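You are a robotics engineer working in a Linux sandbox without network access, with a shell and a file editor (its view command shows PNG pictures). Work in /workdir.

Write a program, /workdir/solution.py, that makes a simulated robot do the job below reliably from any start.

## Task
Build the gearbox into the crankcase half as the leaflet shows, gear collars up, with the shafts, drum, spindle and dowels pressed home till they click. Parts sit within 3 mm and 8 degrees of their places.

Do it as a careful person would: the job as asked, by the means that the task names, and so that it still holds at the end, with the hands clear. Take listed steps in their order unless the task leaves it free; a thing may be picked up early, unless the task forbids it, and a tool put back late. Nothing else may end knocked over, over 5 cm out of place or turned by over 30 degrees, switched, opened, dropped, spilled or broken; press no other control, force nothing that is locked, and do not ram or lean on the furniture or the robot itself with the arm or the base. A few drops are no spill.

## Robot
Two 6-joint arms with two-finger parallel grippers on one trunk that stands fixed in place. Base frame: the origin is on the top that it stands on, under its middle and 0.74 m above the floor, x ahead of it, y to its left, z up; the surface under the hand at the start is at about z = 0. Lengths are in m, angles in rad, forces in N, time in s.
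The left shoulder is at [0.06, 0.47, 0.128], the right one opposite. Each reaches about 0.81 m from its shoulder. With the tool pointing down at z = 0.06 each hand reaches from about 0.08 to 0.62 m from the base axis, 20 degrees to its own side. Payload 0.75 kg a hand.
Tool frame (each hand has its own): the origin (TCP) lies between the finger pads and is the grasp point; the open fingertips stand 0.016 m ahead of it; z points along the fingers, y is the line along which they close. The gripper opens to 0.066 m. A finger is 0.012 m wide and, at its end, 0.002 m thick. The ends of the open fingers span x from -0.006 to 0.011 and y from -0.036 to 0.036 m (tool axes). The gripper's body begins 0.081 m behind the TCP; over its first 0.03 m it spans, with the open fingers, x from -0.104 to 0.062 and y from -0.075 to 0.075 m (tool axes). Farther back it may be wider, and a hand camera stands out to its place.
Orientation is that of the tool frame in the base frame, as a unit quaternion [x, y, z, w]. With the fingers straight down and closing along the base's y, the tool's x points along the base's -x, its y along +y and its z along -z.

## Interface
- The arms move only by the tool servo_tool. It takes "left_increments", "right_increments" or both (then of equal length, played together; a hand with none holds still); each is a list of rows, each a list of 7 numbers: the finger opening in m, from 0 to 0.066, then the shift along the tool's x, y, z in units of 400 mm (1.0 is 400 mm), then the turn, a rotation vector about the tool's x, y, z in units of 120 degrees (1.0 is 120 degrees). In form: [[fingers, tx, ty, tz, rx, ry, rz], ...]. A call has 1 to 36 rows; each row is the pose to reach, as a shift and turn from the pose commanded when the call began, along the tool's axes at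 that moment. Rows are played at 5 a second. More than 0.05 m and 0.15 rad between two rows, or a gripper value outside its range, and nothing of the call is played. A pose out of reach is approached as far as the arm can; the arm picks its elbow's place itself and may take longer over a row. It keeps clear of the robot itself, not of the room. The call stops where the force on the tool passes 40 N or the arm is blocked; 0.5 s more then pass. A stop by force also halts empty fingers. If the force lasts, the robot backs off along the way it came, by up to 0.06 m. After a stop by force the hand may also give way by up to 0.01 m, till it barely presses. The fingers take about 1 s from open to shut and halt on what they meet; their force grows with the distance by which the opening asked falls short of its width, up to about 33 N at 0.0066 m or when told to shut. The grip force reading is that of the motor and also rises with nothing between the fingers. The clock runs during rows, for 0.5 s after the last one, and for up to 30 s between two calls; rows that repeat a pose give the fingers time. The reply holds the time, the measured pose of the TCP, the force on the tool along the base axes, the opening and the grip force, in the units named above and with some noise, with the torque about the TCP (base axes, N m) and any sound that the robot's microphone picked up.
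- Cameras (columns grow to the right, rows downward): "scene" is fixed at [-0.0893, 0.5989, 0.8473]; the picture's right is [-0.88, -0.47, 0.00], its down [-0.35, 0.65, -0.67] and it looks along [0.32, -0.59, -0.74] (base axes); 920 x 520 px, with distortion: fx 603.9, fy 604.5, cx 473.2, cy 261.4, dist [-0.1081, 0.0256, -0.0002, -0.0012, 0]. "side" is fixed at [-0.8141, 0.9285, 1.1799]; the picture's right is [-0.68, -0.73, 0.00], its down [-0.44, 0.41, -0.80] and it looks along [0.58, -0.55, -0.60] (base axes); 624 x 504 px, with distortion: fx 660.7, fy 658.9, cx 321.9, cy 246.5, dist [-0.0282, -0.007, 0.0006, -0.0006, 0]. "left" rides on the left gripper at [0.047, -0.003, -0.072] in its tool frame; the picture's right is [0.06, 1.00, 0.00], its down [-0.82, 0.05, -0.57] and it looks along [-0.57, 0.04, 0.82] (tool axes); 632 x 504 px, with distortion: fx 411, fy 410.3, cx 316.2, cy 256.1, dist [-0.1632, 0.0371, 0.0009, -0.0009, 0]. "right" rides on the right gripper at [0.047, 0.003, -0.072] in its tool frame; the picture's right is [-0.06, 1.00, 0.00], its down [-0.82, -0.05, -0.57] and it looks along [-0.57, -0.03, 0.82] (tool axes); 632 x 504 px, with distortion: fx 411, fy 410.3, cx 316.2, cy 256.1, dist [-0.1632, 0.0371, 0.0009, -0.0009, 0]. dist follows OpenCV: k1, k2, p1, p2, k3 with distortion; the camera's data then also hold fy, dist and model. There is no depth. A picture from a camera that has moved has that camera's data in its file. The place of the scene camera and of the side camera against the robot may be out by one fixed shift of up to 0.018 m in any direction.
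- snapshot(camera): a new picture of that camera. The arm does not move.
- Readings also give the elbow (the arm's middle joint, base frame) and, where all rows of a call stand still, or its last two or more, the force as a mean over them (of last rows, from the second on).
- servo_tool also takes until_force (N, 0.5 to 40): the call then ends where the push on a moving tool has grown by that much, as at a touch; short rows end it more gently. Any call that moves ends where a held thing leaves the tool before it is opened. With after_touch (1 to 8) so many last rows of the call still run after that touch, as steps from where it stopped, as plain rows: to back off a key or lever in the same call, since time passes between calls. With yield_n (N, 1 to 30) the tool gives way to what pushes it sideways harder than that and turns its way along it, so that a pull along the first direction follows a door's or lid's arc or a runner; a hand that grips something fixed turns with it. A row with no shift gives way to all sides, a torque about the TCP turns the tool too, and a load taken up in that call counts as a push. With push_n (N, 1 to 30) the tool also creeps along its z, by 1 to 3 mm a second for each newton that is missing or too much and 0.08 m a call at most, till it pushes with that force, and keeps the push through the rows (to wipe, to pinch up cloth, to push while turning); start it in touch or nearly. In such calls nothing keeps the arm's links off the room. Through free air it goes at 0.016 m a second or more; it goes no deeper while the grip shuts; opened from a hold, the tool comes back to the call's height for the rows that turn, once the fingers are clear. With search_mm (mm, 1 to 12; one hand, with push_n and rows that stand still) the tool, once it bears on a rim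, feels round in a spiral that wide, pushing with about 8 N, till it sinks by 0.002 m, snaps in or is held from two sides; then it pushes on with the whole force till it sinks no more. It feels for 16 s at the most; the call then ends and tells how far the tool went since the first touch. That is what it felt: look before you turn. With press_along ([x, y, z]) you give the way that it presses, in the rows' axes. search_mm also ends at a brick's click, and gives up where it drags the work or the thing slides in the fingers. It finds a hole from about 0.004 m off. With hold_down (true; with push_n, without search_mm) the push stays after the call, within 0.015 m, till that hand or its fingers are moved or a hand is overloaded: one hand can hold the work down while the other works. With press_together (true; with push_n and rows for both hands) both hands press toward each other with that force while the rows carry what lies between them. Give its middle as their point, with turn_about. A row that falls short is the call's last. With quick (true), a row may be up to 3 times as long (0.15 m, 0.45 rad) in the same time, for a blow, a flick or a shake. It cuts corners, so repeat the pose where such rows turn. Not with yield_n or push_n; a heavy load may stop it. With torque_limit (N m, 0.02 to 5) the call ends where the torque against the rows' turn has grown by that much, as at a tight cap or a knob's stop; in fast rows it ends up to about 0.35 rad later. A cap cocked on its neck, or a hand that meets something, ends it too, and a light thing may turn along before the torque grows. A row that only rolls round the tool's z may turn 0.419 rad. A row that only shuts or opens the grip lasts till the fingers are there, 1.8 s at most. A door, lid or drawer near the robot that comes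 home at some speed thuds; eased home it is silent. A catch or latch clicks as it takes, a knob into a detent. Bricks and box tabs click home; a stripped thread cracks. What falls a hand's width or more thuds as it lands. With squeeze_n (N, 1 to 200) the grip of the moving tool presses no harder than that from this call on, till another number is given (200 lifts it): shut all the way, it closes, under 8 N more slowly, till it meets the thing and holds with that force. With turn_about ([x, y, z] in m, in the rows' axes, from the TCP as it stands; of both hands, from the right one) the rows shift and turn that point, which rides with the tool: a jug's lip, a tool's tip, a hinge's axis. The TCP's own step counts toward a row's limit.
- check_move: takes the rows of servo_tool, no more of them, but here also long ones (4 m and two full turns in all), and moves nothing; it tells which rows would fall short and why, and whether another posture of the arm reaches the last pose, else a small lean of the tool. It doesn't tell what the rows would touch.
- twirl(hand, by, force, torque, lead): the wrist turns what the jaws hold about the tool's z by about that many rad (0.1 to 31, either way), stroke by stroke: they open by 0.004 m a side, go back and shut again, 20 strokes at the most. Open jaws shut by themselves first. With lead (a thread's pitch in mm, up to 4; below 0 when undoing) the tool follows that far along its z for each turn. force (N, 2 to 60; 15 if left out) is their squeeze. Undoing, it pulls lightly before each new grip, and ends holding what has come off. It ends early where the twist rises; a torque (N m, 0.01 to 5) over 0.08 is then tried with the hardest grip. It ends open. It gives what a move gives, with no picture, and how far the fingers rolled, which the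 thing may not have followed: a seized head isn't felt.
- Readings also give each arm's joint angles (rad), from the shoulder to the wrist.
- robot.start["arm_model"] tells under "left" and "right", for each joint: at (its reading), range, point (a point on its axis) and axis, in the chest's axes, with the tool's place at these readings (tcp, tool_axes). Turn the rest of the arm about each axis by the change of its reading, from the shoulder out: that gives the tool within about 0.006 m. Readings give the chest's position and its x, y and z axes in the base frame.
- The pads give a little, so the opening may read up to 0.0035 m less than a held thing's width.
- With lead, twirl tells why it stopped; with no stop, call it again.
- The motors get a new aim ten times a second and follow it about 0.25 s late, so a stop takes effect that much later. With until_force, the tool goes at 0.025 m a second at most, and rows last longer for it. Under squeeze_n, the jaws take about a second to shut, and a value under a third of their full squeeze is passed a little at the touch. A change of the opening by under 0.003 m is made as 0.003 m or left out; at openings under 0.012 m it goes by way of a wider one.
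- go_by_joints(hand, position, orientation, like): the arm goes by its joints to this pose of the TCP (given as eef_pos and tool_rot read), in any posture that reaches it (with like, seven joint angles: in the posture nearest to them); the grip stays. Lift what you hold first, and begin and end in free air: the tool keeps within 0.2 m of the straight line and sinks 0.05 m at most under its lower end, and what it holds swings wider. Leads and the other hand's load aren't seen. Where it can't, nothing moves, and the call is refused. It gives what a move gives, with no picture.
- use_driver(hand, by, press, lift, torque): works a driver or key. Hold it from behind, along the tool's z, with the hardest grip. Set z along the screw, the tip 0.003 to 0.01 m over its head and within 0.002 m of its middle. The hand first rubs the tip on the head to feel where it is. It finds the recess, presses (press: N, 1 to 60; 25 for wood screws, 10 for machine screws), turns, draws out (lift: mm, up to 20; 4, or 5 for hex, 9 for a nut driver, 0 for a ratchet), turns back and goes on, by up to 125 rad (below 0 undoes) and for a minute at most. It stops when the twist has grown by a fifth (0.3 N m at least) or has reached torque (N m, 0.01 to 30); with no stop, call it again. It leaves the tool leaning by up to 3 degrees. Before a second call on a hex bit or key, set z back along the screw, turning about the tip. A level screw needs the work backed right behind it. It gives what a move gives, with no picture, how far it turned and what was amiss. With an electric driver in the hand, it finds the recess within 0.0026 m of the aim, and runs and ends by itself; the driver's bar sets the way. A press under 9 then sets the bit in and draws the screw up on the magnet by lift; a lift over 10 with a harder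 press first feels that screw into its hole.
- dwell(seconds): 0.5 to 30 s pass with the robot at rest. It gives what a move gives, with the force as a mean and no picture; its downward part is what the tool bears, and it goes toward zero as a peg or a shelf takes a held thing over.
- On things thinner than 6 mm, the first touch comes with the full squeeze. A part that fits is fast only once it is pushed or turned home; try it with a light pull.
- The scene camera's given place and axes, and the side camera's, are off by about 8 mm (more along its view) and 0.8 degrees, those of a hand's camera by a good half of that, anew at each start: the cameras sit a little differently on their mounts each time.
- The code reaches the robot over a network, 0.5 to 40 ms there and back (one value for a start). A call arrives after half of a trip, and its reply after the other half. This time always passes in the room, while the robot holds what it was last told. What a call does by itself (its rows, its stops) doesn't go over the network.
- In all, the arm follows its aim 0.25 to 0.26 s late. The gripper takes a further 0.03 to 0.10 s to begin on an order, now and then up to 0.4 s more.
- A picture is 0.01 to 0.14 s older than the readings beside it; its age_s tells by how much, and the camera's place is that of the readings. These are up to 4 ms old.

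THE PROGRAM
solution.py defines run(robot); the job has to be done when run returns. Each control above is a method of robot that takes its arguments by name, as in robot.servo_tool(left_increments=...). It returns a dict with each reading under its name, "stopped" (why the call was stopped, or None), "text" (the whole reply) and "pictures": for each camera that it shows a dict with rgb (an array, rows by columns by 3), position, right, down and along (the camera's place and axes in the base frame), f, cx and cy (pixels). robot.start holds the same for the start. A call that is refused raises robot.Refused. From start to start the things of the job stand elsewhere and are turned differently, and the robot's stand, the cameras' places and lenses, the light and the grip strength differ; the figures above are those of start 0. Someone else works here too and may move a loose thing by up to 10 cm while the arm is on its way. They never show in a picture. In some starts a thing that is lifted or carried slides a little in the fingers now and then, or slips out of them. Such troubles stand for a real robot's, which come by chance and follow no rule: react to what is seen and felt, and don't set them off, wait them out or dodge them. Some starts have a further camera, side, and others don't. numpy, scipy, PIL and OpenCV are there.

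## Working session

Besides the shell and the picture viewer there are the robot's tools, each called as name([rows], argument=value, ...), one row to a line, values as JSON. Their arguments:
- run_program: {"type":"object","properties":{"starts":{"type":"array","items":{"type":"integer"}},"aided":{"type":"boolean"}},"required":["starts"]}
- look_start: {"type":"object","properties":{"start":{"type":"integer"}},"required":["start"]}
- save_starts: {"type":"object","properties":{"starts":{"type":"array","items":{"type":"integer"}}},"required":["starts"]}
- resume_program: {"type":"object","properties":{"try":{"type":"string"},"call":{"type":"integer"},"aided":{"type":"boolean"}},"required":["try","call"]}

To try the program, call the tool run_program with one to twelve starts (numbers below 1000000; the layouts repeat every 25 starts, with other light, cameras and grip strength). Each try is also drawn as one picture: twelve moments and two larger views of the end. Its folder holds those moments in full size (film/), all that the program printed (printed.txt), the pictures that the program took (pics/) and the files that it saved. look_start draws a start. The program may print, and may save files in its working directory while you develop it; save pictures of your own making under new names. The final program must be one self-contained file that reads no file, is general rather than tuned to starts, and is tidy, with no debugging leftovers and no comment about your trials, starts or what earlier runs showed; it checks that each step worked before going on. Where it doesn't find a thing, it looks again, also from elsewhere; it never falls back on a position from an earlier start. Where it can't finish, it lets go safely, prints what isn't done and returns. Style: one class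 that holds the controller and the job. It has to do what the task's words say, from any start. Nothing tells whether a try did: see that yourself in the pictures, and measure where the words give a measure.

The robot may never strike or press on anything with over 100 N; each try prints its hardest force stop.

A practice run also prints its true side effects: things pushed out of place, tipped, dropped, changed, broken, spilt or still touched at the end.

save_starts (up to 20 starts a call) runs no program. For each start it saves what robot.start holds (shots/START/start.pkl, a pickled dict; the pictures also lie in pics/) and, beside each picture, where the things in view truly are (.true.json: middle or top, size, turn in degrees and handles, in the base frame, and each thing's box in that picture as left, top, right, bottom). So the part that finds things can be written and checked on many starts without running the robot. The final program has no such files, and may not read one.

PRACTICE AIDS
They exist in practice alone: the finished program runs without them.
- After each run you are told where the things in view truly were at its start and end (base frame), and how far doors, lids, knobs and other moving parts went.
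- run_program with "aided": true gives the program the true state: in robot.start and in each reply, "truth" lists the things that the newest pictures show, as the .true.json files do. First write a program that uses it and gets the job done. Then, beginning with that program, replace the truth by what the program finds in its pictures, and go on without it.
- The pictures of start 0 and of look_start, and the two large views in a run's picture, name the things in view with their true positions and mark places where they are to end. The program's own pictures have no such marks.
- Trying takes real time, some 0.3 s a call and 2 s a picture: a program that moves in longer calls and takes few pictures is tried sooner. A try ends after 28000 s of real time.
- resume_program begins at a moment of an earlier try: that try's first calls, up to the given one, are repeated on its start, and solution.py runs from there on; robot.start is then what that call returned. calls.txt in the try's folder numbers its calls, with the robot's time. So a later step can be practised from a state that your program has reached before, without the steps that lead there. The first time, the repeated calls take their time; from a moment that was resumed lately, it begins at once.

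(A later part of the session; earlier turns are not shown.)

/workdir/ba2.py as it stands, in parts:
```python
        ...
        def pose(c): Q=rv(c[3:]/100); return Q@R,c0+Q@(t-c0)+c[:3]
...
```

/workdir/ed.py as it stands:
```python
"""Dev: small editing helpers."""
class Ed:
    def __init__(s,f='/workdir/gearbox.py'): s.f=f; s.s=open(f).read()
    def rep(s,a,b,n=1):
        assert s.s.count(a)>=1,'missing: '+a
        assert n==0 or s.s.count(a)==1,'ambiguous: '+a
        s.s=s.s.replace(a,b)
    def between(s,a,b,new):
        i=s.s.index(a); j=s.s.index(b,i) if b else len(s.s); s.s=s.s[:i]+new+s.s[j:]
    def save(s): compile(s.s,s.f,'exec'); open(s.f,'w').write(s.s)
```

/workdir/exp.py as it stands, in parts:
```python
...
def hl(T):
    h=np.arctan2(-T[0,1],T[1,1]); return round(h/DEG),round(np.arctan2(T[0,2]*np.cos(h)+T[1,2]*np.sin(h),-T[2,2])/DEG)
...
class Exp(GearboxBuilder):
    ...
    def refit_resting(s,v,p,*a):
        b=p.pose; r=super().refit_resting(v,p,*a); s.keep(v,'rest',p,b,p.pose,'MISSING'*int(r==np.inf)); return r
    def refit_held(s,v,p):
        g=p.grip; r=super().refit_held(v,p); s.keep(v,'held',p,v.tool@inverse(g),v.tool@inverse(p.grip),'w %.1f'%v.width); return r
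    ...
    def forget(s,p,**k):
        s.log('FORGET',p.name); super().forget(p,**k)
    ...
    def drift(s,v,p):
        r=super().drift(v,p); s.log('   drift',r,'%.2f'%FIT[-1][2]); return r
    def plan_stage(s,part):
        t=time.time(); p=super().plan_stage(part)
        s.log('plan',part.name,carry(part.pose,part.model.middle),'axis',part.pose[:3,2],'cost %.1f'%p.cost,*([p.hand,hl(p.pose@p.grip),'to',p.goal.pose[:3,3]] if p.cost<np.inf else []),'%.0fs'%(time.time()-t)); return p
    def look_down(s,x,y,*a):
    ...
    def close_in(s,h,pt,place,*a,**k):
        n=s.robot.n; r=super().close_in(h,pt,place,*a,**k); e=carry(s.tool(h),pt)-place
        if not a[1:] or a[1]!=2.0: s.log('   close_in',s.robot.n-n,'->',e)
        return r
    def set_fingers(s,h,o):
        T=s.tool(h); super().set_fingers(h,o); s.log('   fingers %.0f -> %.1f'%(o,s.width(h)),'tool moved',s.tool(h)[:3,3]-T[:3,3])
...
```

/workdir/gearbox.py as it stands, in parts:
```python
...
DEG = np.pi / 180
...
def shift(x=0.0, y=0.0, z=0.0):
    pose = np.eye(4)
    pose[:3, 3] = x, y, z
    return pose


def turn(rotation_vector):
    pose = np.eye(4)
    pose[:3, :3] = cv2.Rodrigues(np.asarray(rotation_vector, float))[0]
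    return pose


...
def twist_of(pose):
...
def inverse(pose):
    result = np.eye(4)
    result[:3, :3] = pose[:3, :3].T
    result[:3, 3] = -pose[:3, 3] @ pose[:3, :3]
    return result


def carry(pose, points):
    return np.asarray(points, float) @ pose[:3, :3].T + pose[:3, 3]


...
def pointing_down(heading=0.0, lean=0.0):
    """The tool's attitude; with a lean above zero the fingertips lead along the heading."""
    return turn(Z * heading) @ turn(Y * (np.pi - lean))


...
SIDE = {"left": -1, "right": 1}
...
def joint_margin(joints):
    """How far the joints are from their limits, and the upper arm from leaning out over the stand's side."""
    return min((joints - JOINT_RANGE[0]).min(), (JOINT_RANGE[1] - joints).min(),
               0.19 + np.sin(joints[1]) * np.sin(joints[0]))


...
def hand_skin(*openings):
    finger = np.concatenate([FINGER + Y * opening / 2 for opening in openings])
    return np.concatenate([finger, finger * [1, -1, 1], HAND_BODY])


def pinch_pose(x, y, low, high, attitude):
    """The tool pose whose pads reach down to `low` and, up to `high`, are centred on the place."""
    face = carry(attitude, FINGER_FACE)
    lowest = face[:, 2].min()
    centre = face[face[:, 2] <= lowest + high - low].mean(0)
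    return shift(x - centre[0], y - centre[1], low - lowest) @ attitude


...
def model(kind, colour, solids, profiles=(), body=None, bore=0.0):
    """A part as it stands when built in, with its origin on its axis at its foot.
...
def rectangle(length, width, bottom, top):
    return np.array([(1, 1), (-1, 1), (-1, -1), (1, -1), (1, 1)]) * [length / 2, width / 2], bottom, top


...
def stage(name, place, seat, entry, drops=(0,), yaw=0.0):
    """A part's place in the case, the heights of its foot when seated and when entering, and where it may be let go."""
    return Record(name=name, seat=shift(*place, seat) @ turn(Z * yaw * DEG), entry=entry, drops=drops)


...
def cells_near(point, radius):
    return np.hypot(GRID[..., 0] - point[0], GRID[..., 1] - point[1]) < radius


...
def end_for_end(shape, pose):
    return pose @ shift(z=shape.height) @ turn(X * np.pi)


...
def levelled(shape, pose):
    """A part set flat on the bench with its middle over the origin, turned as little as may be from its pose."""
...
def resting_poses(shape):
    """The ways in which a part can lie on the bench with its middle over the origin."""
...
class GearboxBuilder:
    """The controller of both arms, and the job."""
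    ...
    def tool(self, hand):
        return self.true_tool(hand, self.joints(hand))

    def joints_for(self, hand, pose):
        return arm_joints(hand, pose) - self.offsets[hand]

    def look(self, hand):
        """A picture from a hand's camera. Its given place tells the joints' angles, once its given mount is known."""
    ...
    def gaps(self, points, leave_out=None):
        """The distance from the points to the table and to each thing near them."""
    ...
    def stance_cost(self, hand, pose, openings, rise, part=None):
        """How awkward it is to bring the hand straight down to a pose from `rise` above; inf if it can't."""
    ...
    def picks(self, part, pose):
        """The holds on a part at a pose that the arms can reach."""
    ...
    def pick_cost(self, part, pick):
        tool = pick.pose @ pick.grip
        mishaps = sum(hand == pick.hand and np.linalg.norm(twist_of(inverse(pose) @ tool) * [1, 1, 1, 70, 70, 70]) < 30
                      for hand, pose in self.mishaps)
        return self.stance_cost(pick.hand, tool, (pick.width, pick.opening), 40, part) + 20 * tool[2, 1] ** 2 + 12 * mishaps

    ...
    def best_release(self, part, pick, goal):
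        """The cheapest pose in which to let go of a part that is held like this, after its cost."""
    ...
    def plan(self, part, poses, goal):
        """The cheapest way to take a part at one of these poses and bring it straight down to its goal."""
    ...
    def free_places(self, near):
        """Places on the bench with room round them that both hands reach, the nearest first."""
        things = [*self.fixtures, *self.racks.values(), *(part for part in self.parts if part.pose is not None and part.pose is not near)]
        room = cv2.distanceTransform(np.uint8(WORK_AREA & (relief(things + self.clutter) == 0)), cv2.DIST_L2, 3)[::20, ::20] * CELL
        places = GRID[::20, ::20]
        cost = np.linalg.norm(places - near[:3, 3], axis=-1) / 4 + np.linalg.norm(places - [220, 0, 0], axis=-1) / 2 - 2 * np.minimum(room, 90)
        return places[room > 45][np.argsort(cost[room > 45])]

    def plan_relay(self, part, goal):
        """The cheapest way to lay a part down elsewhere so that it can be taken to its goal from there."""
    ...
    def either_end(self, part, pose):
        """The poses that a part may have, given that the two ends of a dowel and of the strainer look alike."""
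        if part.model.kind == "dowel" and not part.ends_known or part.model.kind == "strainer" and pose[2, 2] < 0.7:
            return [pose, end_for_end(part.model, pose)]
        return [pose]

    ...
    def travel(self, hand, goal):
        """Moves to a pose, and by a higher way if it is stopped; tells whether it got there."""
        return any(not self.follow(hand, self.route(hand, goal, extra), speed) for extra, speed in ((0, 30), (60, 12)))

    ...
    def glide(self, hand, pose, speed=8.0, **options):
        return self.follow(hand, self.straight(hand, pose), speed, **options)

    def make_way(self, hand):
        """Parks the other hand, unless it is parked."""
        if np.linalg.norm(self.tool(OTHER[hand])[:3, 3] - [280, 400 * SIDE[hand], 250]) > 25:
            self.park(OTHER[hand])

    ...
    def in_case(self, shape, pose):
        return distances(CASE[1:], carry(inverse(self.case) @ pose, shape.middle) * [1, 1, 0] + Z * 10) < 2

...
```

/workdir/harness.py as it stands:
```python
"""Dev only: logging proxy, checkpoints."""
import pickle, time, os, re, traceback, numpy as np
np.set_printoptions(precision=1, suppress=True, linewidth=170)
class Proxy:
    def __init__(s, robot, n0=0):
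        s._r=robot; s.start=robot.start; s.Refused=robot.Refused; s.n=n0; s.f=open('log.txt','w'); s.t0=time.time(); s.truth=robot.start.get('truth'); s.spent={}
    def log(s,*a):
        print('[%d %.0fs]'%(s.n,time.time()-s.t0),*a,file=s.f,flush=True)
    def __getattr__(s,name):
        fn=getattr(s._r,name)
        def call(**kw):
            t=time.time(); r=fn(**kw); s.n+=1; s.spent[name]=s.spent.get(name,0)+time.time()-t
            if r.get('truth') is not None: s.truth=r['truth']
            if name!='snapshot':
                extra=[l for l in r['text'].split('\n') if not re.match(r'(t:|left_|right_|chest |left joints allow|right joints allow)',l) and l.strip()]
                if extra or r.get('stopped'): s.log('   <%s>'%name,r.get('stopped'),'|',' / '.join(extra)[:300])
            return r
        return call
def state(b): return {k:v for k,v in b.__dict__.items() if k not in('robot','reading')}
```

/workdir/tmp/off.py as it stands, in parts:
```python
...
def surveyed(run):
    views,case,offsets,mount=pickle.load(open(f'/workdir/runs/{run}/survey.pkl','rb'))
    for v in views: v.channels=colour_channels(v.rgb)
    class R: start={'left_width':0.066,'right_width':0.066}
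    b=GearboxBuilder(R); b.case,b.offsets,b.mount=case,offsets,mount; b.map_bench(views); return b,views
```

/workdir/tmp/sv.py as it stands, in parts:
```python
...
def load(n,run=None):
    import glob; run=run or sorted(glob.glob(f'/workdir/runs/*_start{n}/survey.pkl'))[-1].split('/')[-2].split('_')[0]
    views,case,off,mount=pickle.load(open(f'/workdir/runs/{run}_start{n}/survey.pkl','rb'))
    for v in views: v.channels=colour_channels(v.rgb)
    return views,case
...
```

View /workdir/tmp/m.png

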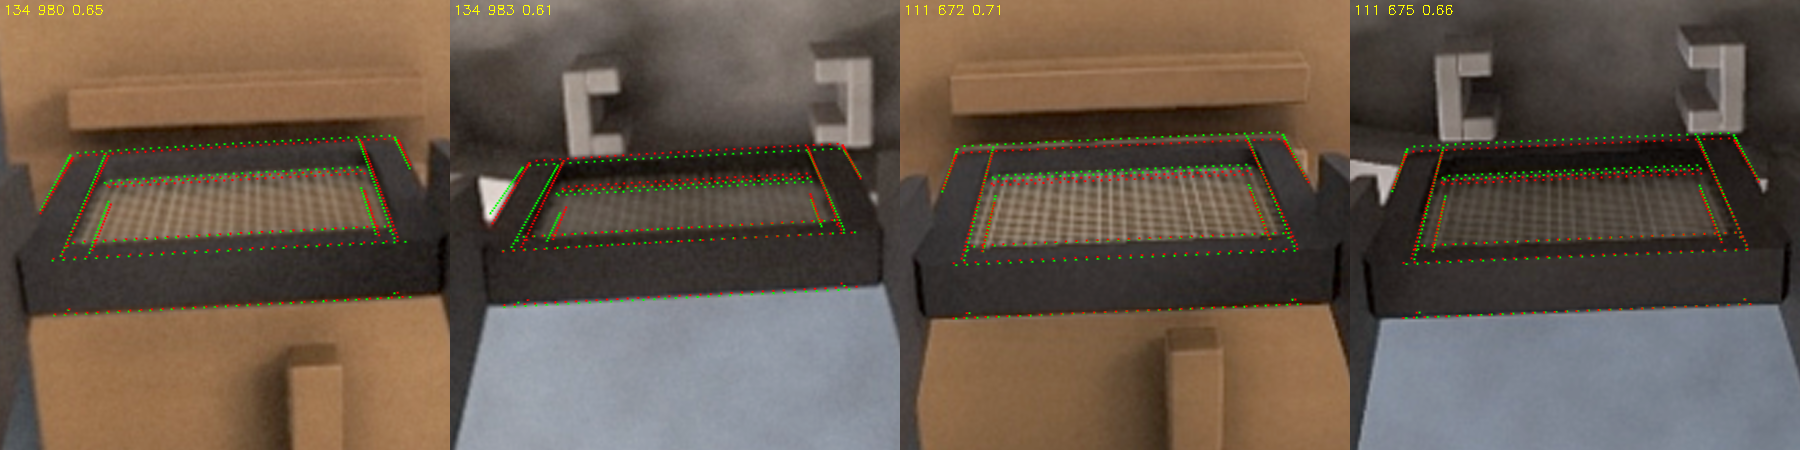

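```bash
cd /workdir; cat > tmp/e51.py <<'EOF'
from ed import Ed
e=Ed()
e.between('''                          [rectangle(36, 5, 0, 34), rectangle(28, 5, 30, 30)''','''    "case dowel"''','''                          [rectangle(36, 5, 0, 34), rectangle(26, 0.1, 4.5, 4.5)], bore=14),
''')
e.rep("        part.clarity = max(found, 0.93 * part.clarity)\n","        part.clarity = found\n")
e.save()
EOF
python -m tmp.e51;  python -m tmp.t10 strainer 043_start110 043_start111 043_start112 043_start114 043_start116 043_start134 042_start106 042_start113 042_start115 | cut -c1-100
```

```text
110 661 oil strai step [ 0.7  0.  -0.2] vs old [ 1.5  0.3 -0.8] found 0.70 0.1s
110 663 oil strai step [-1.6 -0.1 -0.3] vs old [ 0.1  0.5 -0.6] found 0.62 0.1s
110 665 oil strai step [ 0.2 -0.  -0.1] vs old [-0.1  0.3  0.1] found 0.62 0.1s
110 676 oil strai step [-0.3  0.1  0.3] vs old [-0.3  0.3  0.6] found 0.57 0.1s
110 688 oil strai step [ 0.2 -0.  -0.4] vs old [-0.4  0.3  0.7] found 0.62 0.1s
111 672 oil strai step [ 0.2 -0.   0.6] vs old [0.5 0.  0.9] found 0.80 0.1s
111 675 oil strai step [ 0.4  0.1 -0.4] vs old [0.7 0.1 0.6] found 0.73 0.1s
111 677 oil strai step [-0.8 -0.1 -0.4] vs old [-0.1  0.   0.1] found 0.74 0.1s
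112 750 oil strai step [ 0.2  0.  -0.1] vs old [ 0.7  0.2 -1.1] found 0.68 0.1s
112 753 oil strai step [-0.5 -0.1 -0.6] vs old [ 0.2  0.1 -0.5] found 0.62 0.1s
112 755 oil strai step [-0.1 -0.   0.3] vs old [-0.   0.1  0. ] found 0.62 0.1s
114 695 oil strai step [-0.6  0.5  0.4] vs old [ 0.1 -0.1 -0.3] found 0.59 0.1s
114 698 oil strai step [-0.3  0.2 -0.5] vs old [ 0.  -0.1 -0.2] found 0.69 0.1s
114 700 oil strai step [-0.  -0.1 -0.2] vs old [-0.  -0.2 -0.1] found 0.72 0.1s
114 713 oil strai step [ 0.1 -0.  -0.1] vs old [-0.  -0.1 -0.1] found 0.74 0.1s
114 715 oil strai step [-0. -0. -0.] vs old [-0.  -0.1 -0. ] found 0.71 0.1s
116 759 oil strai step [-0.2  0.4 -0.2] vs old [ 0.  0. -0.] found 0.83 0.1s
116 762 oil strai step [ 0.3 -0.1 -0.1] vs old [-0.  -0.   0.1] found 0.64 0.1s
116 764 oil strai step [ 0.   0.1 -0.1] vs old [-0.   0.   0.1] found 0.66 0.1s
116 775 oil strai step [-0.  -0.   0.2] vs old [-0.  -0.   0.2] found 0.65 0.1s
116 777 oil strai step [ 0.  -0.  -0.1] vs old [-0.  -0.   0.1] found 0.65 0.1s
134 980 oil strai step [-0.8  0.4  0.4] vs old [-0.  -0.1  0.1] found 0.65 0.1s
134 983 oil strai step [ 0.  -0.3  0.9] vs old [ 1.1 -0.4 -3.7] found 0.62 0.1s
134 985 oil strai step [ 1.1 -0.4 -1.6] vs old [ 2.3 -0.6 -5.6] found 0.61 0.1s
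134 999 oil strai step [-0.7  0.2  1.6] vs old [ 1.4 -0.4 -3.4] found 0.68 0.1s
106 871 oil strai step [ 0.5 -0.4  1. ] vs old [-0.   0.1  0.1] found 0.69 0.1s
106 874 oil strai step [-0.2  0.2 -0.9] vs old [-0.3  0.2  0.2] found 0.68 0.1s
106 876 oil strai step [-0.1 -0.1  0.6] vs old [-0.2  0.1  0.4] found 0.73 0.1s
106 887 oil strai step [ 0.1 -0.  -0.5] vs old [-0.1  0.2  0.1] found 0.69 0.1s
106 903 oil strai step [-0.  -0.1  0.1] vs old [-0.1  0.2  0.2] found 0.70 0.1s
113 1109 oil strai step [0.3 0.1 0. ] vs old [ 0.7  0.4 -0.6] found 0.74 0.1s
113 1111 oil strai step [-2.8 -0.1 -0.9] vs old [-2.1  0.4 -0.4] found 0.63 0.1s
113 1113 oil strai step [ 2.2 -0.1  0.1] vs old [-0.4  0.1  0.8] found 0.56 0.1s
115 667 oil strai step [-0.6  0.3  0.2] vs old [-0.1 -0.   0. ] found 0.76 0.1s
115 669 oil strai step [ 0.1 -0.1 -0.2] vs old [-0.  -0.  -0.1] found 0.70 0.1s
115 671 oil strai step [ 0.1  0.1 -0.2] vs old [ 0.   0.  -0.1] found 0.71 0.1s
```

```bash
cd /workdir; cat > tmp/t12.py <<'EOF'
# cheapest pick of each part: now / once the earlier parts stand in the case
from tmp.off import *
def cheapest(b,p):
    return min((b.pick_cost(p,k) for pose in b.either_end(p,p.pose) for k in b.picks(p,pose)),default=np.inf)
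for run in sys.argv[1:]:
    t=time.time(); b,views=surveyed(run); out=[]
    for i,p in enumerate(b.parts):
        if p.pose is None: out.append(f'{i}:NONE'); continue
        local=carry(inverse(b.case),p.pose[:3,3])
        if np.hypot(*local[:2])>200 and p.model.kind not in('dowel','drum'): continue
        now=cheapest(b,p); n=len(b.fixtures); b.fixtures+=[Record(pose=b.case@o.stage.seat,solids=o.solids) for o in b.parts[:i]]
        later=cheapest(b,p); del b.fixtures[n:]
        if later>7: out.append(f'{i}{p.model.kind}{local[:2].round()} {now:.0f}/{later:.0f}')
    print(run,'case',b.case[:2,3].round(),*out,'%.0fs'%(time.time()-t),flush=True)
EOF
(python -m tmp.t12 043_start114 043_start116 022_start22 043_start112 043_start110 043_start111 043_start134 042_start113 042_start115 > tmp/o1.txt 2>&1 &  python -m tmp.t12 040_start100 040_start101 040_start102 040_start103 040_start104 040_start105 042_start106 042_start107 042_start108 > tmp/o2.txt 2>&1; wait); cat tmp/o1.txt tmp/o2.txt
```

```text
043_start114 case [324. -48.] 18dowel[117.  23.] inf/inf 32s
043_start116 case [379.  -3.] 17dowel[93. 18.] inf/inf 36s
022_start22 case [335.  -1.] 17dowel[-70.   2.] inf/inf 34s
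043_start112 case [331. -98.] 46s
043_start110 case [382.  -1.] 35s
043_start111 case [322. -51.] 37s
043_start134 case [327.   1.] 33s
042_start113 case [379. -99.] 11:NONE 16:NONE 25s
042_start115 case [369.   3.] 18s
040_start100 case [317. -51.] 14:NONE 23s
040_start101 case [382.   2.] 23s
040_start102 case [374.   1.] 18dowel[ 303. -283.] inf/inf 32s
040_start103 case [374.  -1.] 26s
040_start104 case [370. -50.] 18dowel[157. -15.] 3/11 29s
040_start105 case [379.   0.] 29s
042_start106 case [327.   3.] 15:NONE 29s
042_start107 case [376.  -2.] 32s
042_start108 case [377.   5.] 30s
```

```bash
cd /workdir; cat > tmp/t13.py <<'EOF'
from tmp.off import *
import os
def cached(run):
    f=f'tmp/sv_{run}.pkl'
    if not os.path.exists(f):
        b,_=surveyed(run); pickle.dump({k:v for k,v in b.__dict__.items() if k!='robot'},open(f,'wb'))
    b=GearboxBuilder.__new__(GearboxBuilder); b.__dict__.update(pickle.load(open(f,'rb')))
    for p in b.parts: p.model=MODELS[p.name]; p.solids=p.model.solids
    return b
if __name__=='__main__':
  for run,i in (('043_start114',18),('043_start116',17),('022_start22',17)):
    b=cached(run); p=b.parts[i]; L=inverse(b.case)@p.pose
    print(run,'foot',L[:3,3],'head',carry(L,Z*24),'gap of part',b.gaps(carry(p.pose,p.model.skin),p))
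    res=[]
    for pose in b.either_end(p,p.pose):
        for k in b.picks(p,pose):
            T=k.pose@k.grip; g=b.gaps(carry(T,hand_skin(k.width,k.opening)),p); g2=b.gaps(carry(T,hand_skin(k.width+3)),p)
            res.append((round(float(g[1:].min()),1),round(float(g2[1:].min()),1),k.hand,hl(T),k.width,round(joint_margin(b.joints_for(k.hand,shift(z=40)@T)),2)))
    for r in sorted(res,reverse=True)[:8]: print('  ',r)
EOF
python -m tmp.t13
```

```text
043_start114 foot [116.9  22.6   4.7] head [124.   45.6   4.4] gap of part [ -0.6   2.2 286.8  74.8]
   (-1.5, 1.6, 'left', (-107, 35), 10, np.float64(0.39))
   (-1.6, 1.6, 'left', (-107, 30), 10, np.float64(0.37))
   (-1.6, 1.3, 'left', (73, -30), 10, np.float64(0.37))
   (-1.7, 1.5, 'left', (-107, 45), 10, np.float64(0.41))
   (-1.8, 1.8, 'left', (-107, 40), 10, np.float64(0.41))
   (-1.8, 1.4, 'left', (-107, 25), 10, np.float64(0.34))
   (-1.9, 1.4, 'left', (73, -35), 10, np.float64(0.39))
   (-2.0, 1.4, 'left', (73, -40), 10, np.float64(0.41))
043_start116 foot [93.2 17.7 13. ] head [117.2  17.   13.1] gap of part [  8.    0.1 293.8  85.6]
   (-3.7, -3.0, 'left', (88, -40), 24, np.float64(0.47))
   (-3.7, -3.0, 'left', (88, -40), 24, np.float64(0.47))
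   (-3.8, -3.8, 'left', (-92, 50), 24, np.float64(0.49))
   (-3.8, -3.8, 'left', (-92, 50), 24, np.float64(0.49))
   (-3.9, -1.8, 'left', (-92, 45), 24, np.float64(0.48))
   (-3.9, -1.8, 'left', (-92, 45), 24, np.float64(0.48))
   (-3.9, -3.9, 'left', (-92, 55), 24, np.float64(0.49))
   (-3.9, -3.9, 'left', (-92, 55), 24, np.float64(0.49))
022_start22 foot [-69.6   1.7  13. ] head [-85.5  19.7  13. ] gap of part [  7.9   0.  478.7]
   (-4.3, -4.3, 'right', (-138, -20), 24, np.float64(0.06))
   (-4.3, -4.3, 'right', (-138, -20), 24, np.float64(0.06))
   (-4.3, -4.4, 'right', (42, 10), 24, np.float64(0.1))
   (-4.3, -4.4, 'right', (42, 10), 24, np.float64(0.1))
   (-4.3, -4.4, 'right', (42, 5), 24, np.float64(0.12))
   (-4.3, -4.4, 'right', (42, 5), 24, np.float64(0.12))
   (-4.3, -4.4, 'left', (42, 10), 24, np.float64(0.08))
   (-4.3, -4.4, 'left', (42, 10), 24, np.float64(0.08))
```

```bash
cd /workdir; cat > tmp/t14.py <<'EOF'
from tmp.t13 import *
for run,i in (('043_start114',18),('043_start116',17),('022_start22',17)):
    b=cached(run); p=b.parts[i]; res=[]; t=time.time()
    fut=[Record(pose=b.case@o.stage.seat,solids=o.solids) for o in b.parts[:i]]
    for pose in b.either_end(p,p.pose):
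      axis=pose[:3,2]
      for along,skew,roll,off,rev,lean in product((22,),(0,-15,15,-30,30),(0,-14,14,-28,28),(0,-3.5,3.5),(0,180),range(-60,61,15)):
        c=carry(pose,Z*along); h=np.arctan2(axis[1],axis[0])+(skew+rev)*DEG
        T=pinch_pose(c[0],c[1],c[2]-3.7+abs(roll)/14,c[2]+3.7,pointing_down(h,lean*DEG))
        T=shift(*c)@turn(axis*roll*DEG)@shift(*-c)@T@shift(y=off); op=22+16*abs(np.tan(skew*DEG))
        for hand in SIDE:
            if joint_margin(b.joints_for(hand,T))>0.04:
                cost=b.stance_cost(hand,T,(10,op),40,p)
                if cost<100:
                    b.fixtures+=fut; later=b.stance_cost(hand,T,(10,op),40,p); del b.fixtures[-len(fut):]
                    res.append((round(cost,1),round(later,1),hand,skew,roll,off,hl(T)))
    print(run,len(res),'%.0fs'%(time.time()-t))
    for r in sorted(res)[:5]: print('  ',r)
    for f,n in ((lambda r:r[3]==0,'no skew'),(lambda r:r[4]==0,'no roll'),(lambda r:r[5]==0,'no off'),(lambda r:r[3]==0==r[4],'off only'),(lambda r:r[3]==0==r[5],'roll only')): print('  ',n,sorted(filter(f,res))[:1])
    print('   later',sorted(res,key=lambda r:r[1])[:1])
EOF
python -m tmp.t14 | sed 's/np.float64//g'
```

```text
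043_start114 3 1s
   ((25.6), (25.6), 'left', 0, 0, 3.5, (-107, 30))
   ((41.5), (41.5), 'left', 0, 0, 3.5, (-107, 45))
   ((46.4), (46.4), 'left', 0, 0, -3.5, (73, -30))
   no skew [((25.6), (25.6), 'left', 0, 0, 3.5, (-107, 30))]
   no roll [((25.6), (25.6), 'left', 0, 0, 3.5, (-107, 30))]
   no off []
   off only [((25.6), (25.6), 'left', 0, 0, 3.5, (-107, 30))]
   roll only []
   later [((25.6), (25.6), 'left', 0, 0, 3.5, (-107, 30))]
043_start116 8 4s
   ((6.3), (6.4), 'left', -30, -28, 3.5, (-36, 16))
   ((10.6), (10.7), 'left', -30, -28, 0, (-36, 16))
   ((25.9), (26.1), 'left', -15, -28, 0, (-19, 25))
   ((32.4), (32.5), 'left', -15, -28, -3.5, (-19, 9))
   ((43.6), (43.7), 'left', -15, -28, -3.5, (161, -9))
   no skew []
   no roll []
   no off [((10.6), (10.7), 'left', -30, -28, 0, (-36, 16))]
   off only []
   roll only []
   later [((6.3), (6.4), 'left', -30, -28, 3.5, (-36, 16))]
022_start22 5 6s
   ((8.1), (8.6), 'right', 30, -28, 3.5, (165, 0))
   ((11.9), (12.3), 'right', 15, -28, 3.5, (148, 8))
   ((19.8), (20.2), 'right', 15, -28, 0, (148, 8))
   ((31.8), (31.9), 'left', 30, 0, 3.5, (162, -15))
   ((99.4), (99.5), 'left', 30, 0, 0, (162, -15))
   no skew []
   no roll [((31.8), (31.9), 'left', 30, 0, 3.5, (162, -15))]
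   no off [((19.8), (20.2), 'right', 15, -28, 0, (148, 8))]
   off only []
   roll only []
   later [((8.1), (8.6), 'right', 30, -28, 3.5, (165, 0))]
```

```bash
cd /workdir; cat > tmp/e52.py <<'EOF'
from ed import Ed
e=Ed()
e.between('    def picks(self','    def view_cost','''    def picks(self, part, pose, tight=False):
        """The holds on a part at a pose that the arms can reach.

        Tight ones come down off its middle or askew, and leave it to the closing fingers to line it up.
        """
        shape, origin, axis, skews, rolls = part.model, pose[:3, 3], pose[:3, 2], (0,), (0,)
        headings, leans = np.arange(0, 360, 10) * DEG, np.arange(-50, 51, 10) * DEG
        if abs(axis[2]) < 0.7:
            lengthwise, leans = np.arctan2(axis[1], axis[0]) + np.array([0, np.pi]), np.arange(-70, 71, 10 if tight else 5) * DEG
            spans = {"drum": [(52, -5, 9, 30, lengthwise), (40, -4, 9, 30, lengthwise), (40, 7.5, 15, 56, lengthwise + np.pi / 2)],
                     "dowel": [(21, -3.7, 3.7, 10, lengthwise), (12, -3.7, 3.7, 24, lengthwise + np.pi / 2)],
                     "strainer": [(27, -1.9, 2.5, 36, lengthwise)], "shaft": [(shape.height - 22, -5, 5, 15, lengthwise)]}
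            skews = (0, -14, 14, -28, 28) if tight else skews
            rolls = (0, -13, 13, -26, 26) if shape.kind == "drum" or tight and shape.radius else rolls
        else:
            square = np.arctan2(pose[1, 0], pose[0, 0]) + np.array([0, np.pi])
            leans = leans[leans > 15 * DEG] if shape.kind == "shaft" else leans
            raised = origin[2] > np.median(self.ground[cells_near(origin, 13)]) + 2.5
            spans = {"gear": [(5, -3.5, 5, 2 * shape.radius, headings)], "fork": [(11, -5.5, 5, 16, headings)],
                     "washer": [(1, -3.5, 3.5, 26, headings) if raised else (1, -0.4, 1, 26, headings)],
                     "shaft": [(shape.height - 44, -9, 9, 15, headings)], "drum": [(58, -8, 8, 30, headings)],
                     "dowel": [(20, -5, 4, 10, headings)], "strainer": [(29, -5, 5, 5, square), (29, -5, 5, 36, square + np.pi / 2)]}
        picks = []
        for along, low, high, width, headings in spans[shape.kind]:
            x, y, z = centre = origin + along * axis
            lowest = max(z + low, np.median(self.ground[cells_near(centre, width / 2)]) + 0.7)
            for heading, lean in product(headings, leans):
                grip = inverse(pose) @ pinch_pose(x, y, lowest, max(z + high, lowest + 1), pointing_down(heading, lean))
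                offsets = [3.5 * turn(Z * (heading + k * np.pi / 2))[:3, 0] for k in range(4 * tight)]
                for skew, roll, offset in product(skews, rolls, [np.zeros(3), *offsets]):
                    held = shift(*centre) @ turn(Z * skew * DEG) @ shift(*-centre) @ pose @ turn(Z * roll * DEG)
                    stance, risk = shift(*offset) @ held @ grip, abs(skew) / 4 + 2 * offset.any()
                    picks += [Record(hand=hand, pose=held, grip=grip, stance=stance, risk=risk, width=width,
                                     opening=min(66, width + 12 + abs(skew) / 3), sink=1.5 * (low > -2))
                              for hand in SIDE if joint_margin(self.joints_for(hand, stance)) > 0.04]
        return picks

    def pick_cost(self, part, pick):
        mishaps = sum(hand == pick.hand and np.linalg.norm(twist_of(inverse(pose) @ pick.stance) * [1, 1, 1, 70, 70, 70]) < 30
                      for hand, pose in self.mishaps)
        return (self.stance_cost(pick.hand, pick.stance, (pick.width, pick.opening), 40, part) + pick.risk
                + 20 * pick.stance[2, 1] ** 2 + 12 * mishaps)

    def holds(self, part, pose, tight=False):
        """The holds on a part at a pose, which may be either way round if its two ends look alike."""
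        alike = part.model.kind == "dowel" and not part.ends_known or part.model.kind == "strainer" and pose[2, 2] < 0.7
        return [pick for way in [pose, end_for_end(part.model, pose)][:1 + alike] for pick in self.picks(part, way, tight)]

''')
e.rep('''    def plan(self, part, poses, goal):
        """The cheapest way to take a part at one of these poses and bring it straight down to its goal."""
        best = Record(cost=np.inf)
        for pick in (pick for pose in poses for pick in self.picks(part, pose)):
''','''    def plan(self, part, picks, goal):
        """The cheapest of these holds by which to take a part and bring it straight down to its goal."""
        best = Record(cost=np.inf)
        for pick in picks:
''')
e.between('    def plan_relay','    def lifted','''    def plan_relay(self, part, picks, goal):
        """The cheapest way to lay a part down elsewhere so that it can be taken to its goal from there."""
        best, rest = Record(cost=np.inf), np.eye(4) if part.model.kind == "strainer" else levelled(part.model, part.pose)
        picks = [(self.pick_cost(part, pick), pick) for pick in picks if (rest @ pick.grip)[2, 2] < -0.6]
        picks = sorted((option for option in picks if option[0] < np.inf), key=lambda option: option[0])[:10]
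        for place in self.free_places(part.pose)[:30:2] if picks else ():
            for angle in np.arange(0, 360, 20) * DEG:
                stop = Record(pose=shift(*place) @ turn(Z * angle) @ rest, drops=(0.5,), spins=1, entry=None, above=50, known={})
                cost, pick = min(((cost + self.best_release(part, pick, stop)[0], pick) for cost, pick in picks), key=lambda option: option[0])
                if cost < best.cost - 3:
                    cost += self.plan(part, self.holds(part, stop.pose), goal).cost
                if cost < best.cost - 3:
                    best = Record(**{**vars(pick), "cost": cost, "goal": stop})
            if best.cost < picks[0][0] + 11:
                break
        return best

    def plan_turn_over(self, part, goal):
        """The cheapest way to draw a dowel that is in head first, and lay it so that it can go in the other way round."""
        shape, best = part.model, Record(cost=np.inf)
        hole, swap = Record(**{**vars(goal), "drops": (1, 3, 5), "known": {}}), end_for_end(shape, np.eye(4))
        for place in self.free_places(part.pose)[:30:2]:
            for angle in np.arange(0, 360, 30) * DEG:
                rest = shift(*place) @ turn(Z * angle) @ resting_poses(shape)[0]
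                out = self.plan(part, self.holds(part, rest @ swap), hole)
                cost = out.cost + (self.plan(part, self.holds(part, rest), goal).cost if out.cost < best.cost else 0)
                if cost < best.cost:
                    raised = self.best_release(part, out, hole)[1]
                    pose, stance = shift(z=hole.pose[2, 3] - raised[2, 3]) @ raised @ swap, raised @ out.grip
                    best = Record(**{**vars(out), "cost": cost, "pose": pose, "stance": stance, "grip": inverse(pose) @ stance,
                                     "goal": Record(pose=rest, entry=None)})
            if best.cost < 26:
                break
        return best

    def plan_stage(self, part):
        stage = part.stage
        goal = Record(pose=self.case @ stage.seat, drops=stage.drops, spins={"fork": 1, "strainer": 2}.get(part.model.kind, 36),
                      entry=stage.entry, above=max(stage.entry + 8, 112), known={})
        if part.pose[2, 2] < -0.7:
            return self.plan_turn_over(part, goal)
        picks = self.holds(part, part.pose)
        if not any(self.pick_cost(part, pick) < 22 for pick in picks):
            picks = self.holds(part, part.pose, tight=True)
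        direct = self.plan(part, picks, goal)
        if direct.cost > 15 and part.pose[2, 3] < 30 and (part.pose[2, 2] < 0.7 or part.model.kind in ("gear", "fork")):
            relay = self.plan_relay(part, picks, goal)
            if relay.cost + 8 < direct.cost:
                return relay
        return direct

''')
e.between('    def pick(self','    def let_go','''    def pick(self, part, plan):
        """Takes a part and lifts it clear; tells whether it is in the fingers."""
        hand, pads, guided = plan.hand, Z * 10, self.in_case(part.model, part.pose)
        stance, lined_up = inverse(part.pose) @ plan.stance, inverse(part.pose) @ plan.pose
        self.make_way(hand)
        self.opening[hand] = plan.opening if guided else max(plan.opening, 50)
        self.mishaps.append((hand, plan.stance))
        if not self.travel(hand, shift(z=42) @ plan.stance):
            return False
        view = self.look(hand)
        if guided:
            part.pose = shift(*self.drift(view, part.pose[:3, 3])) @ part.pose
        moved = self.refit_resting(view, part, 1.0 if guided else 3.5)
        if moved < np.inf or guided:
            self.opening[hand] = min(self.opening[hand], plan.opening + 14)
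            self.glide(hand, shift(z=17) @ part.pose @ stance)
            moved = self.refit_resting(self.look(hand), part, 1.0 if guided else 1.5)
        self.set_fingers(hand, plan.opening)
        if (moved < 4 or guided) and not self.close_in(hand, pads, carry(part.pose @ stance, pads) - Z * plan.sink, 0.7, 1.2):
            self.set_fingers(hand, 0)
        if not -4 < self.width(hand) - plan.width < 2:
            self.set_fingers(hand, plan.opening)
            self.glide(hand, shift(z=40) @ self.tool(hand))
            if moved == np.inf or not guided:
                self.forget(part, mistaken=True)
            return False
        self.mishaps.pop()
        part.pose = part.pose @ lined_up
        x, _, z = carry(inverse(part.pose @ plan.grip) @ self.tool(hand), pads) - pads
        part.grip = part.first_grip = plan.grip @ shift(x, 0, z)
        part.hand, part.width, part.clarity = hand, self.width(hand), 0.7
        self.held, self.finds = part, [find for find in self.finds if find is not part.find]
        self.glide(hand, shift(z=25) @ self.tool(hand), 6)
        self.refit_held(self.look(hand), part)
        return True

''')
e.save()
EOF
python -m tmp.e52; sed -i 's/hl(p.pose@p.grip)/hl(p.stance),"risk %.0f"%p.risk/' exp.py; cat > tmp/t15.py <<'EOF'
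from tmp.t13 import *
def future(b,i):
    for o in b.parts[:i]: o.pose=b.case@o.stage.seat; o.built=True
def show(run,p,pl,t): print(run,p.name,'cost %.1f'%pl.cost,*([pl.hand,hl(pl.stance),'risk',pl.risk,'w',pl.width,'to',pl.goal.pose[:3,3]] if pl.cost<np.inf else []),'%.0fs'%(time.time()-t),flush=True)
if __name__=='__main__':
  for run,i in (('043_start114',18),('043_start116',17),('022_start22',17)):
    b=cached(run); future(b,i); p=b.parts[i]; t=time.time(); show(run,p,b.plan_stage(p),t)
  for run in ('043_start112','043_start114','043_start116','043_start134','042_start113','040_start104'):
    for i in (17,18):
        b=cached(run); future(b,i); p=b.parts[i]; p.pose=end_for_end(p.model,b.case@p.stage.seat); p.ends_known=True; t=time.time(); show(run+str(b.case[:2,3].round()),p,b.plan_stage(p),t)
EOF
python -m tmp.t15
```

```text
043_start114 case dowel cost 23.2 right (11, 14) risk 9.0 w 24 to [131.7 -97.2   4.9] 33s
043_start116 case dowel cost 22.7 left (-16, 11) risk 5.5 w 10 to [188.  100.5   4.9] 37s
022_start22 case dowel cost 30.2 right (146, 0) risk 5.5 w 10 to [199.7 -88.    4.9] 52s
043_start112[331. -98.] case dowel cost 18.0 right (-130, -40) risk 0.0 w 10 to [160. -32.   5.] 21s
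043_start112[331. -98.] case dowel cost 17.9 right (-110, -60) risk 0.0 w 10 to [200. -72.   5.] 38s
043_start114[324. -48.] case dowel cost 19.6 right (-120, -35) risk 0.0 w 10 to [160.   8.   5.] 20s
043_start114[324. -48.] case dowel cost 17.9 right (-100, -60) risk 0.0 w 10 to [ 194.  -249.6    5. ] 38s
043_start116[379.  -3.] case dowel cost 14.0 left (59, -60) risk 0.0 w 10 to [200.  88.   5.] 27s
043_start116[379.  -3.] case dowel cost 15.6 right (-61, -60) risk 0.0 w 10 to [200. -88.   5.] 32s
043_start134[327.   1.] case dowel cost 20.5 right (-120, -40) risk 0.0 w 10 to [160.   8.   5.] 21s
043_start134[327.   1.] case dowel cost 14.1 right (-110, -60) risk 0.0 w 10 to [ 234.  -209.6    5. ] 37s
042_start113[379. -99.] case dowel cost 14.6 right (-140, -40) risk 0.0 w 10 to [200. -32.   5.] 25s
042_start113[379. -99.] case dowel cost 17.1 right (-110, -60) risk 0.0 w 10 to [200. -88.   5.] 30s
040_start104[370. -50.] case dowel cost 14.5 left (71, -60) risk 0.0 w 10 to [200.  32.   5.] 28s
040_start104[370. -50.] case dowel cost 20.2 right (-99, -60) risk 0.0 w 10 to [200.  -8.   5.] 29s
```

```bash
cd /workdir && wc -l gearbox.py exp.py solution.py && cat solution.py && cat exp.py && ls tmp runs | head -150
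```

```text
  1788 gearbox.py
    89 exp.py
     3 solution.py
  1880 total
import sys; sys.path.insert(0,'/workdir')
from exp import *
def run(robot): main(robot)
from gearbox import *
from harness import *
import gearbox
def hl(T):
    h=np.arctan2(-T[0,1],T[1,1]); return round(h/DEG),round(np.arctan2(T[0,2]*np.cos(h)+T[1,2]*np.sin(h),-T[2,2])/DEG)
FIT=[]; _fit=gearbox.fit_part
def _f(*a,**k):
    r=_fit(*a,**k); FIT.append((a[2],*r)); del FIT[:-3]; return r
gearbox.fit_part=_f
DROPS={}
class Exp(GearboxBuilder):
    def log(s,*a): s.robot.log(*a)
    def keep(s,view,tag,part,before,after,extra=''):
        v=Record(**{k:x for k,x in vars(view).items() if k not in('channels','edges','hidden','tints')}); v.tag=tag; v.n=s.robot.n; v.name=part.name; v.expect=before; v.fitted=after
        v.rgb=cv2.imencode('.jpg',v.rgb,[1,97])[1]
        c=carry(after,part.model.middle); d=twist_of(inverse(view.tool)@after@inverse(before)@view.tool); msg=''
        ts=[t for t in s.robot.truth or [] if t['name']==part.name]
        if ts:
            t=min(ts,key=lambda t:np.linalg.norm(1000*np.array(t['centre'])-c)); msg='truth-fit %s tilt %s yaw %.0f'%(1000*np.array(t['centre'])-c,t['tilt'],t['yaw'])
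        s.log('  ',tag,'moved',after[:3,3]-before[:3,3],'rot',d[3:]/DEG,'tilt %.1f'%(np.arccos(after[2,2].clip(-1,1))/DEG),'found %.2f'%FIT[-1][2],msg,extra)
        os.makedirs('v',exist_ok=True); pickle.dump(v,open('v/%03d.pkl'%v.n,'wb'))
    def refit_resting(s,v,p,*a):
        b=p.pose; r=super().refit_resting(v,p,*a); s.keep(v,'rest',p,b,p.pose,'MISSING'*int(r==np.inf)); return r
    def refit_held(s,v,p):
        g=p.grip; r=super().refit_held(v,p); s.keep(v,'held',p,v.tool@inverse(g),v.tool@inverse(p.grip),'w %.1f'%v.width); return r
    def find_on_post(s,v,p):
        r=super().find_on_post(v,p); s.keep(v,'seat',p,*FIT[-1][:2],'drop %.1f -> '%p.drop+('NOT SEEN' if r is None else 'up %.1f'%(r[2,3]-p.pose[2,3]))); return r
    def touch_down(s,h,pt,place):
        s.aim=place; r=super().touch_down(h,pt,place); s.log('   TAP from',r-place,'to',carry(s.tool(h),pt)-place,'q2 %.2f'%s.joints(h)[2]); return r
    def lean_on(s,h,pt,f):
        r=super().lean_on(h,pt,f)
        if f: s.log('     lean',f,r-getattr(s,'aim',0),'F',np.round(s.reading.get(h+'_mean force',s.reading[h+'_wrist_force'])))
        return r
    def lower(s,h,pt,bottom,f):
        n=s.robot.n; r=super().lower(h,pt,bottom,f); s.log('   lower',s.robot.n-n,'to %.1f'%bottom,'got %.1f'%r); return r
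    def recover(s):
        s.log('SLIPPED',s.held.name,'width',s.width(s.held.hand),'at',s.tool(s.held.hand)[:3,3]); super().recover()
    def forget(s,p,**k):
        s.log('FORGET',p.name); super().forget(p,**k)
    def build_in(s,part):
        k=[p is part for p in s.parts].index(True); checkpoint(s,k); s.k=k; r=super().build_in(part); s.log('STAGE',k,part.name,'done' if r else 'FAILED'); return r
    def pick(s,part,plan):
        r=super().pick(part,plan)
        if r and DROPS.get(s.k):
            h=DROPS[s.k].pop(); s.glide(part.hand,within_reach(part.hand,shift(z=h-25)@s.tool(part.hand)),16); s.log('FORCED DROP from',h)
            s.set_fingers(part.hand,min(66,part.width+14)); s.set_fingers(part.hand,0); raise InterruptedError()
        return r
    def drift(s,v,p):
        r=super().drift(v,p); s.log('   drift',r,'%.2f'%FIT[-1][2]); return r
    def plan_stage(s,part):
        t=time.time(); p=super().plan_stage(part)
        s.log('plan',part.name,carry(part.pose,part.model.middle),'axis',part.pose[:3,2],'cost %.1f'%p.cost,*([p.hand,hl(p.stance),"risk %.0f"%p.risk,'to',p.goal.pose[:3,3]] if p.cost<np.inf else []),'%.0fs'%(time.time()-t)); return p
    def look_down(s,x,y,*a):
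        v=super().look_down(x,y,*a)
        if a:
            s.log('look_down',x,y,*a,v and v.hand,'missing',[p.name for p in s.parts if p.pose is None])
            if v:
                os.makedirs('v',exist_ok=True); w=Record(**{k:x for k,x in vars(v).items() if k!='channels'},tag='search',n=s.robot.n); w.rgb=cv2.imencode('.jpg',v.rgb,[1,97])[1]; pickle.dump(w,open('v/%03d.pkl'%w.n,'wb'))
        return v
    def map_bench(s,views):
        pickle.dump(([Record(**{k:x for k,x in vars(v).items() if k!='channels'}) for v in views],s.case,s.offsets,s.mount),open('survey.pkl','wb')); super().map_bench(views)
    def close_in(s,h,pt,place,*a,**k):
        n=s.robot.n; r=super().close_in(h,pt,place,*a,**k); e=carry(s.tool(h),pt)-place
        if not a[1:] or a[1]!=2.0: s.log('   close_in',s.robot.n-n,'->',e)
        return r
    def set_fingers(s,h,o):
        T=s.tool(h); super().set_fingers(h,o); s.log('   fingers %.0f -> %.1f'%(o,s.width(h)),'tool moved',s.tool(h)[:3,3]-T[:3,3])
def checkpoint(b,k):
    pickle.dump((k,b.robot.n,state(b)),open('ck%02d.pkl'%k,'wb')); b.log('== checkpoint',k)
def boot(robot,cls,ck=None):
    if ck:
        k,n,st=pickle.load(open('/workdir/runs/'+ck,'rb')); b=cls(Proxy(robot,n)); b.__dict__.update(st)
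        for p in b.parts: p.model=MODELS[p.name]; p.solids=p.model.solids; p.stage=p.__dict__.get('stage')
        return b,k
    return cls(Proxy(robot)),None

def main(robot,ck=None,stages=None,cls=Exp):
    b,k=boot(robot,cls,ck)
    try:
        if k is None and stages is None: return b.run()
        if k is None:
            b.survey(b.calibrate()); b.log('case',b.case[:3,3])
            b.search(lambda: any(p.pose is None for p in b.parts),b.case[:3,3]*[1,1,0])
        for k in stages or range(k,len(STAGES)):
            if not b.build_in(b.parts[k]):
                print('FAILED',k,STAGES[k].name)
                if not DROPS: break
    except Exception:
        b.log(traceback.format_exc()); print(traceback.format_exc()[-600:])
runs:
003_start3
004_start3
005_start3
006_start3
007_start3
008_start3
008_start5
009_start5
010_start5
011_start3
012_start3
013_start3
014_start3
015_start3
016_start3
017_start3
018_start3
019_start3
020_start3
021_start3
022_start0
022_start13
022_start15
022_start22
022_start6
022_start7
023_start15
023_start3
023_start7
024_start7
025_start7
026_start7
027_start7
028_start7
029_start32
029_start57
029_start7
029_start82
030_start32
030_start57
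030_start7
030_start82
031_start7
032_start0
032_start13
032_start15
032_start7
033_start1
033_start2
033_start3
033_start4
033_start5
033_start6
033_start8
033_start9
034_start2
034_start3
034_start5
034_start6
034_start8
034_start9
035_start2
035_start3
035_start4
035_start5
035_start6
035_start7
035_start8
035_start9
036_start2
036_start3
036_start4
036_start6
037_start2
037_start4
037_start6
037_start8
038_start2
038_start4
038_start6
038_start8
039_start10
039_start11
039_start12
039_start14
040_start100
040_start101
040_start102
040_start103
040_start104
040_start105
041_start106
041_start107
041_start108
041_start109
042_start106
042_start107
042_start108
042_start109
042_start113
042_start115
043_start110
043_start111
043_start112
043_start114
043_start116
043_start134

tmp:
a.py
a1.py
b.png
ba1.pkl
ba3.pkl
bedsum.py
big.py
cal.py
cf.py
chk.py
circ.py
cmp.sh
d1.py
d1.txt
d2.txt
det.py
det2.py
det3.py
det4.py
devwrap.py
e1.py
e2.py
e3.py
e4.py
e43.py
e44.py
e45.py
e46.py
e47.py
e48.py
e49.py
e5.py
e50.py
e51.py
e52.py
e6.py
gearbox_v1.py
gearbox_v2.py
gearbox_v3.py
gearbox_v4.py
```

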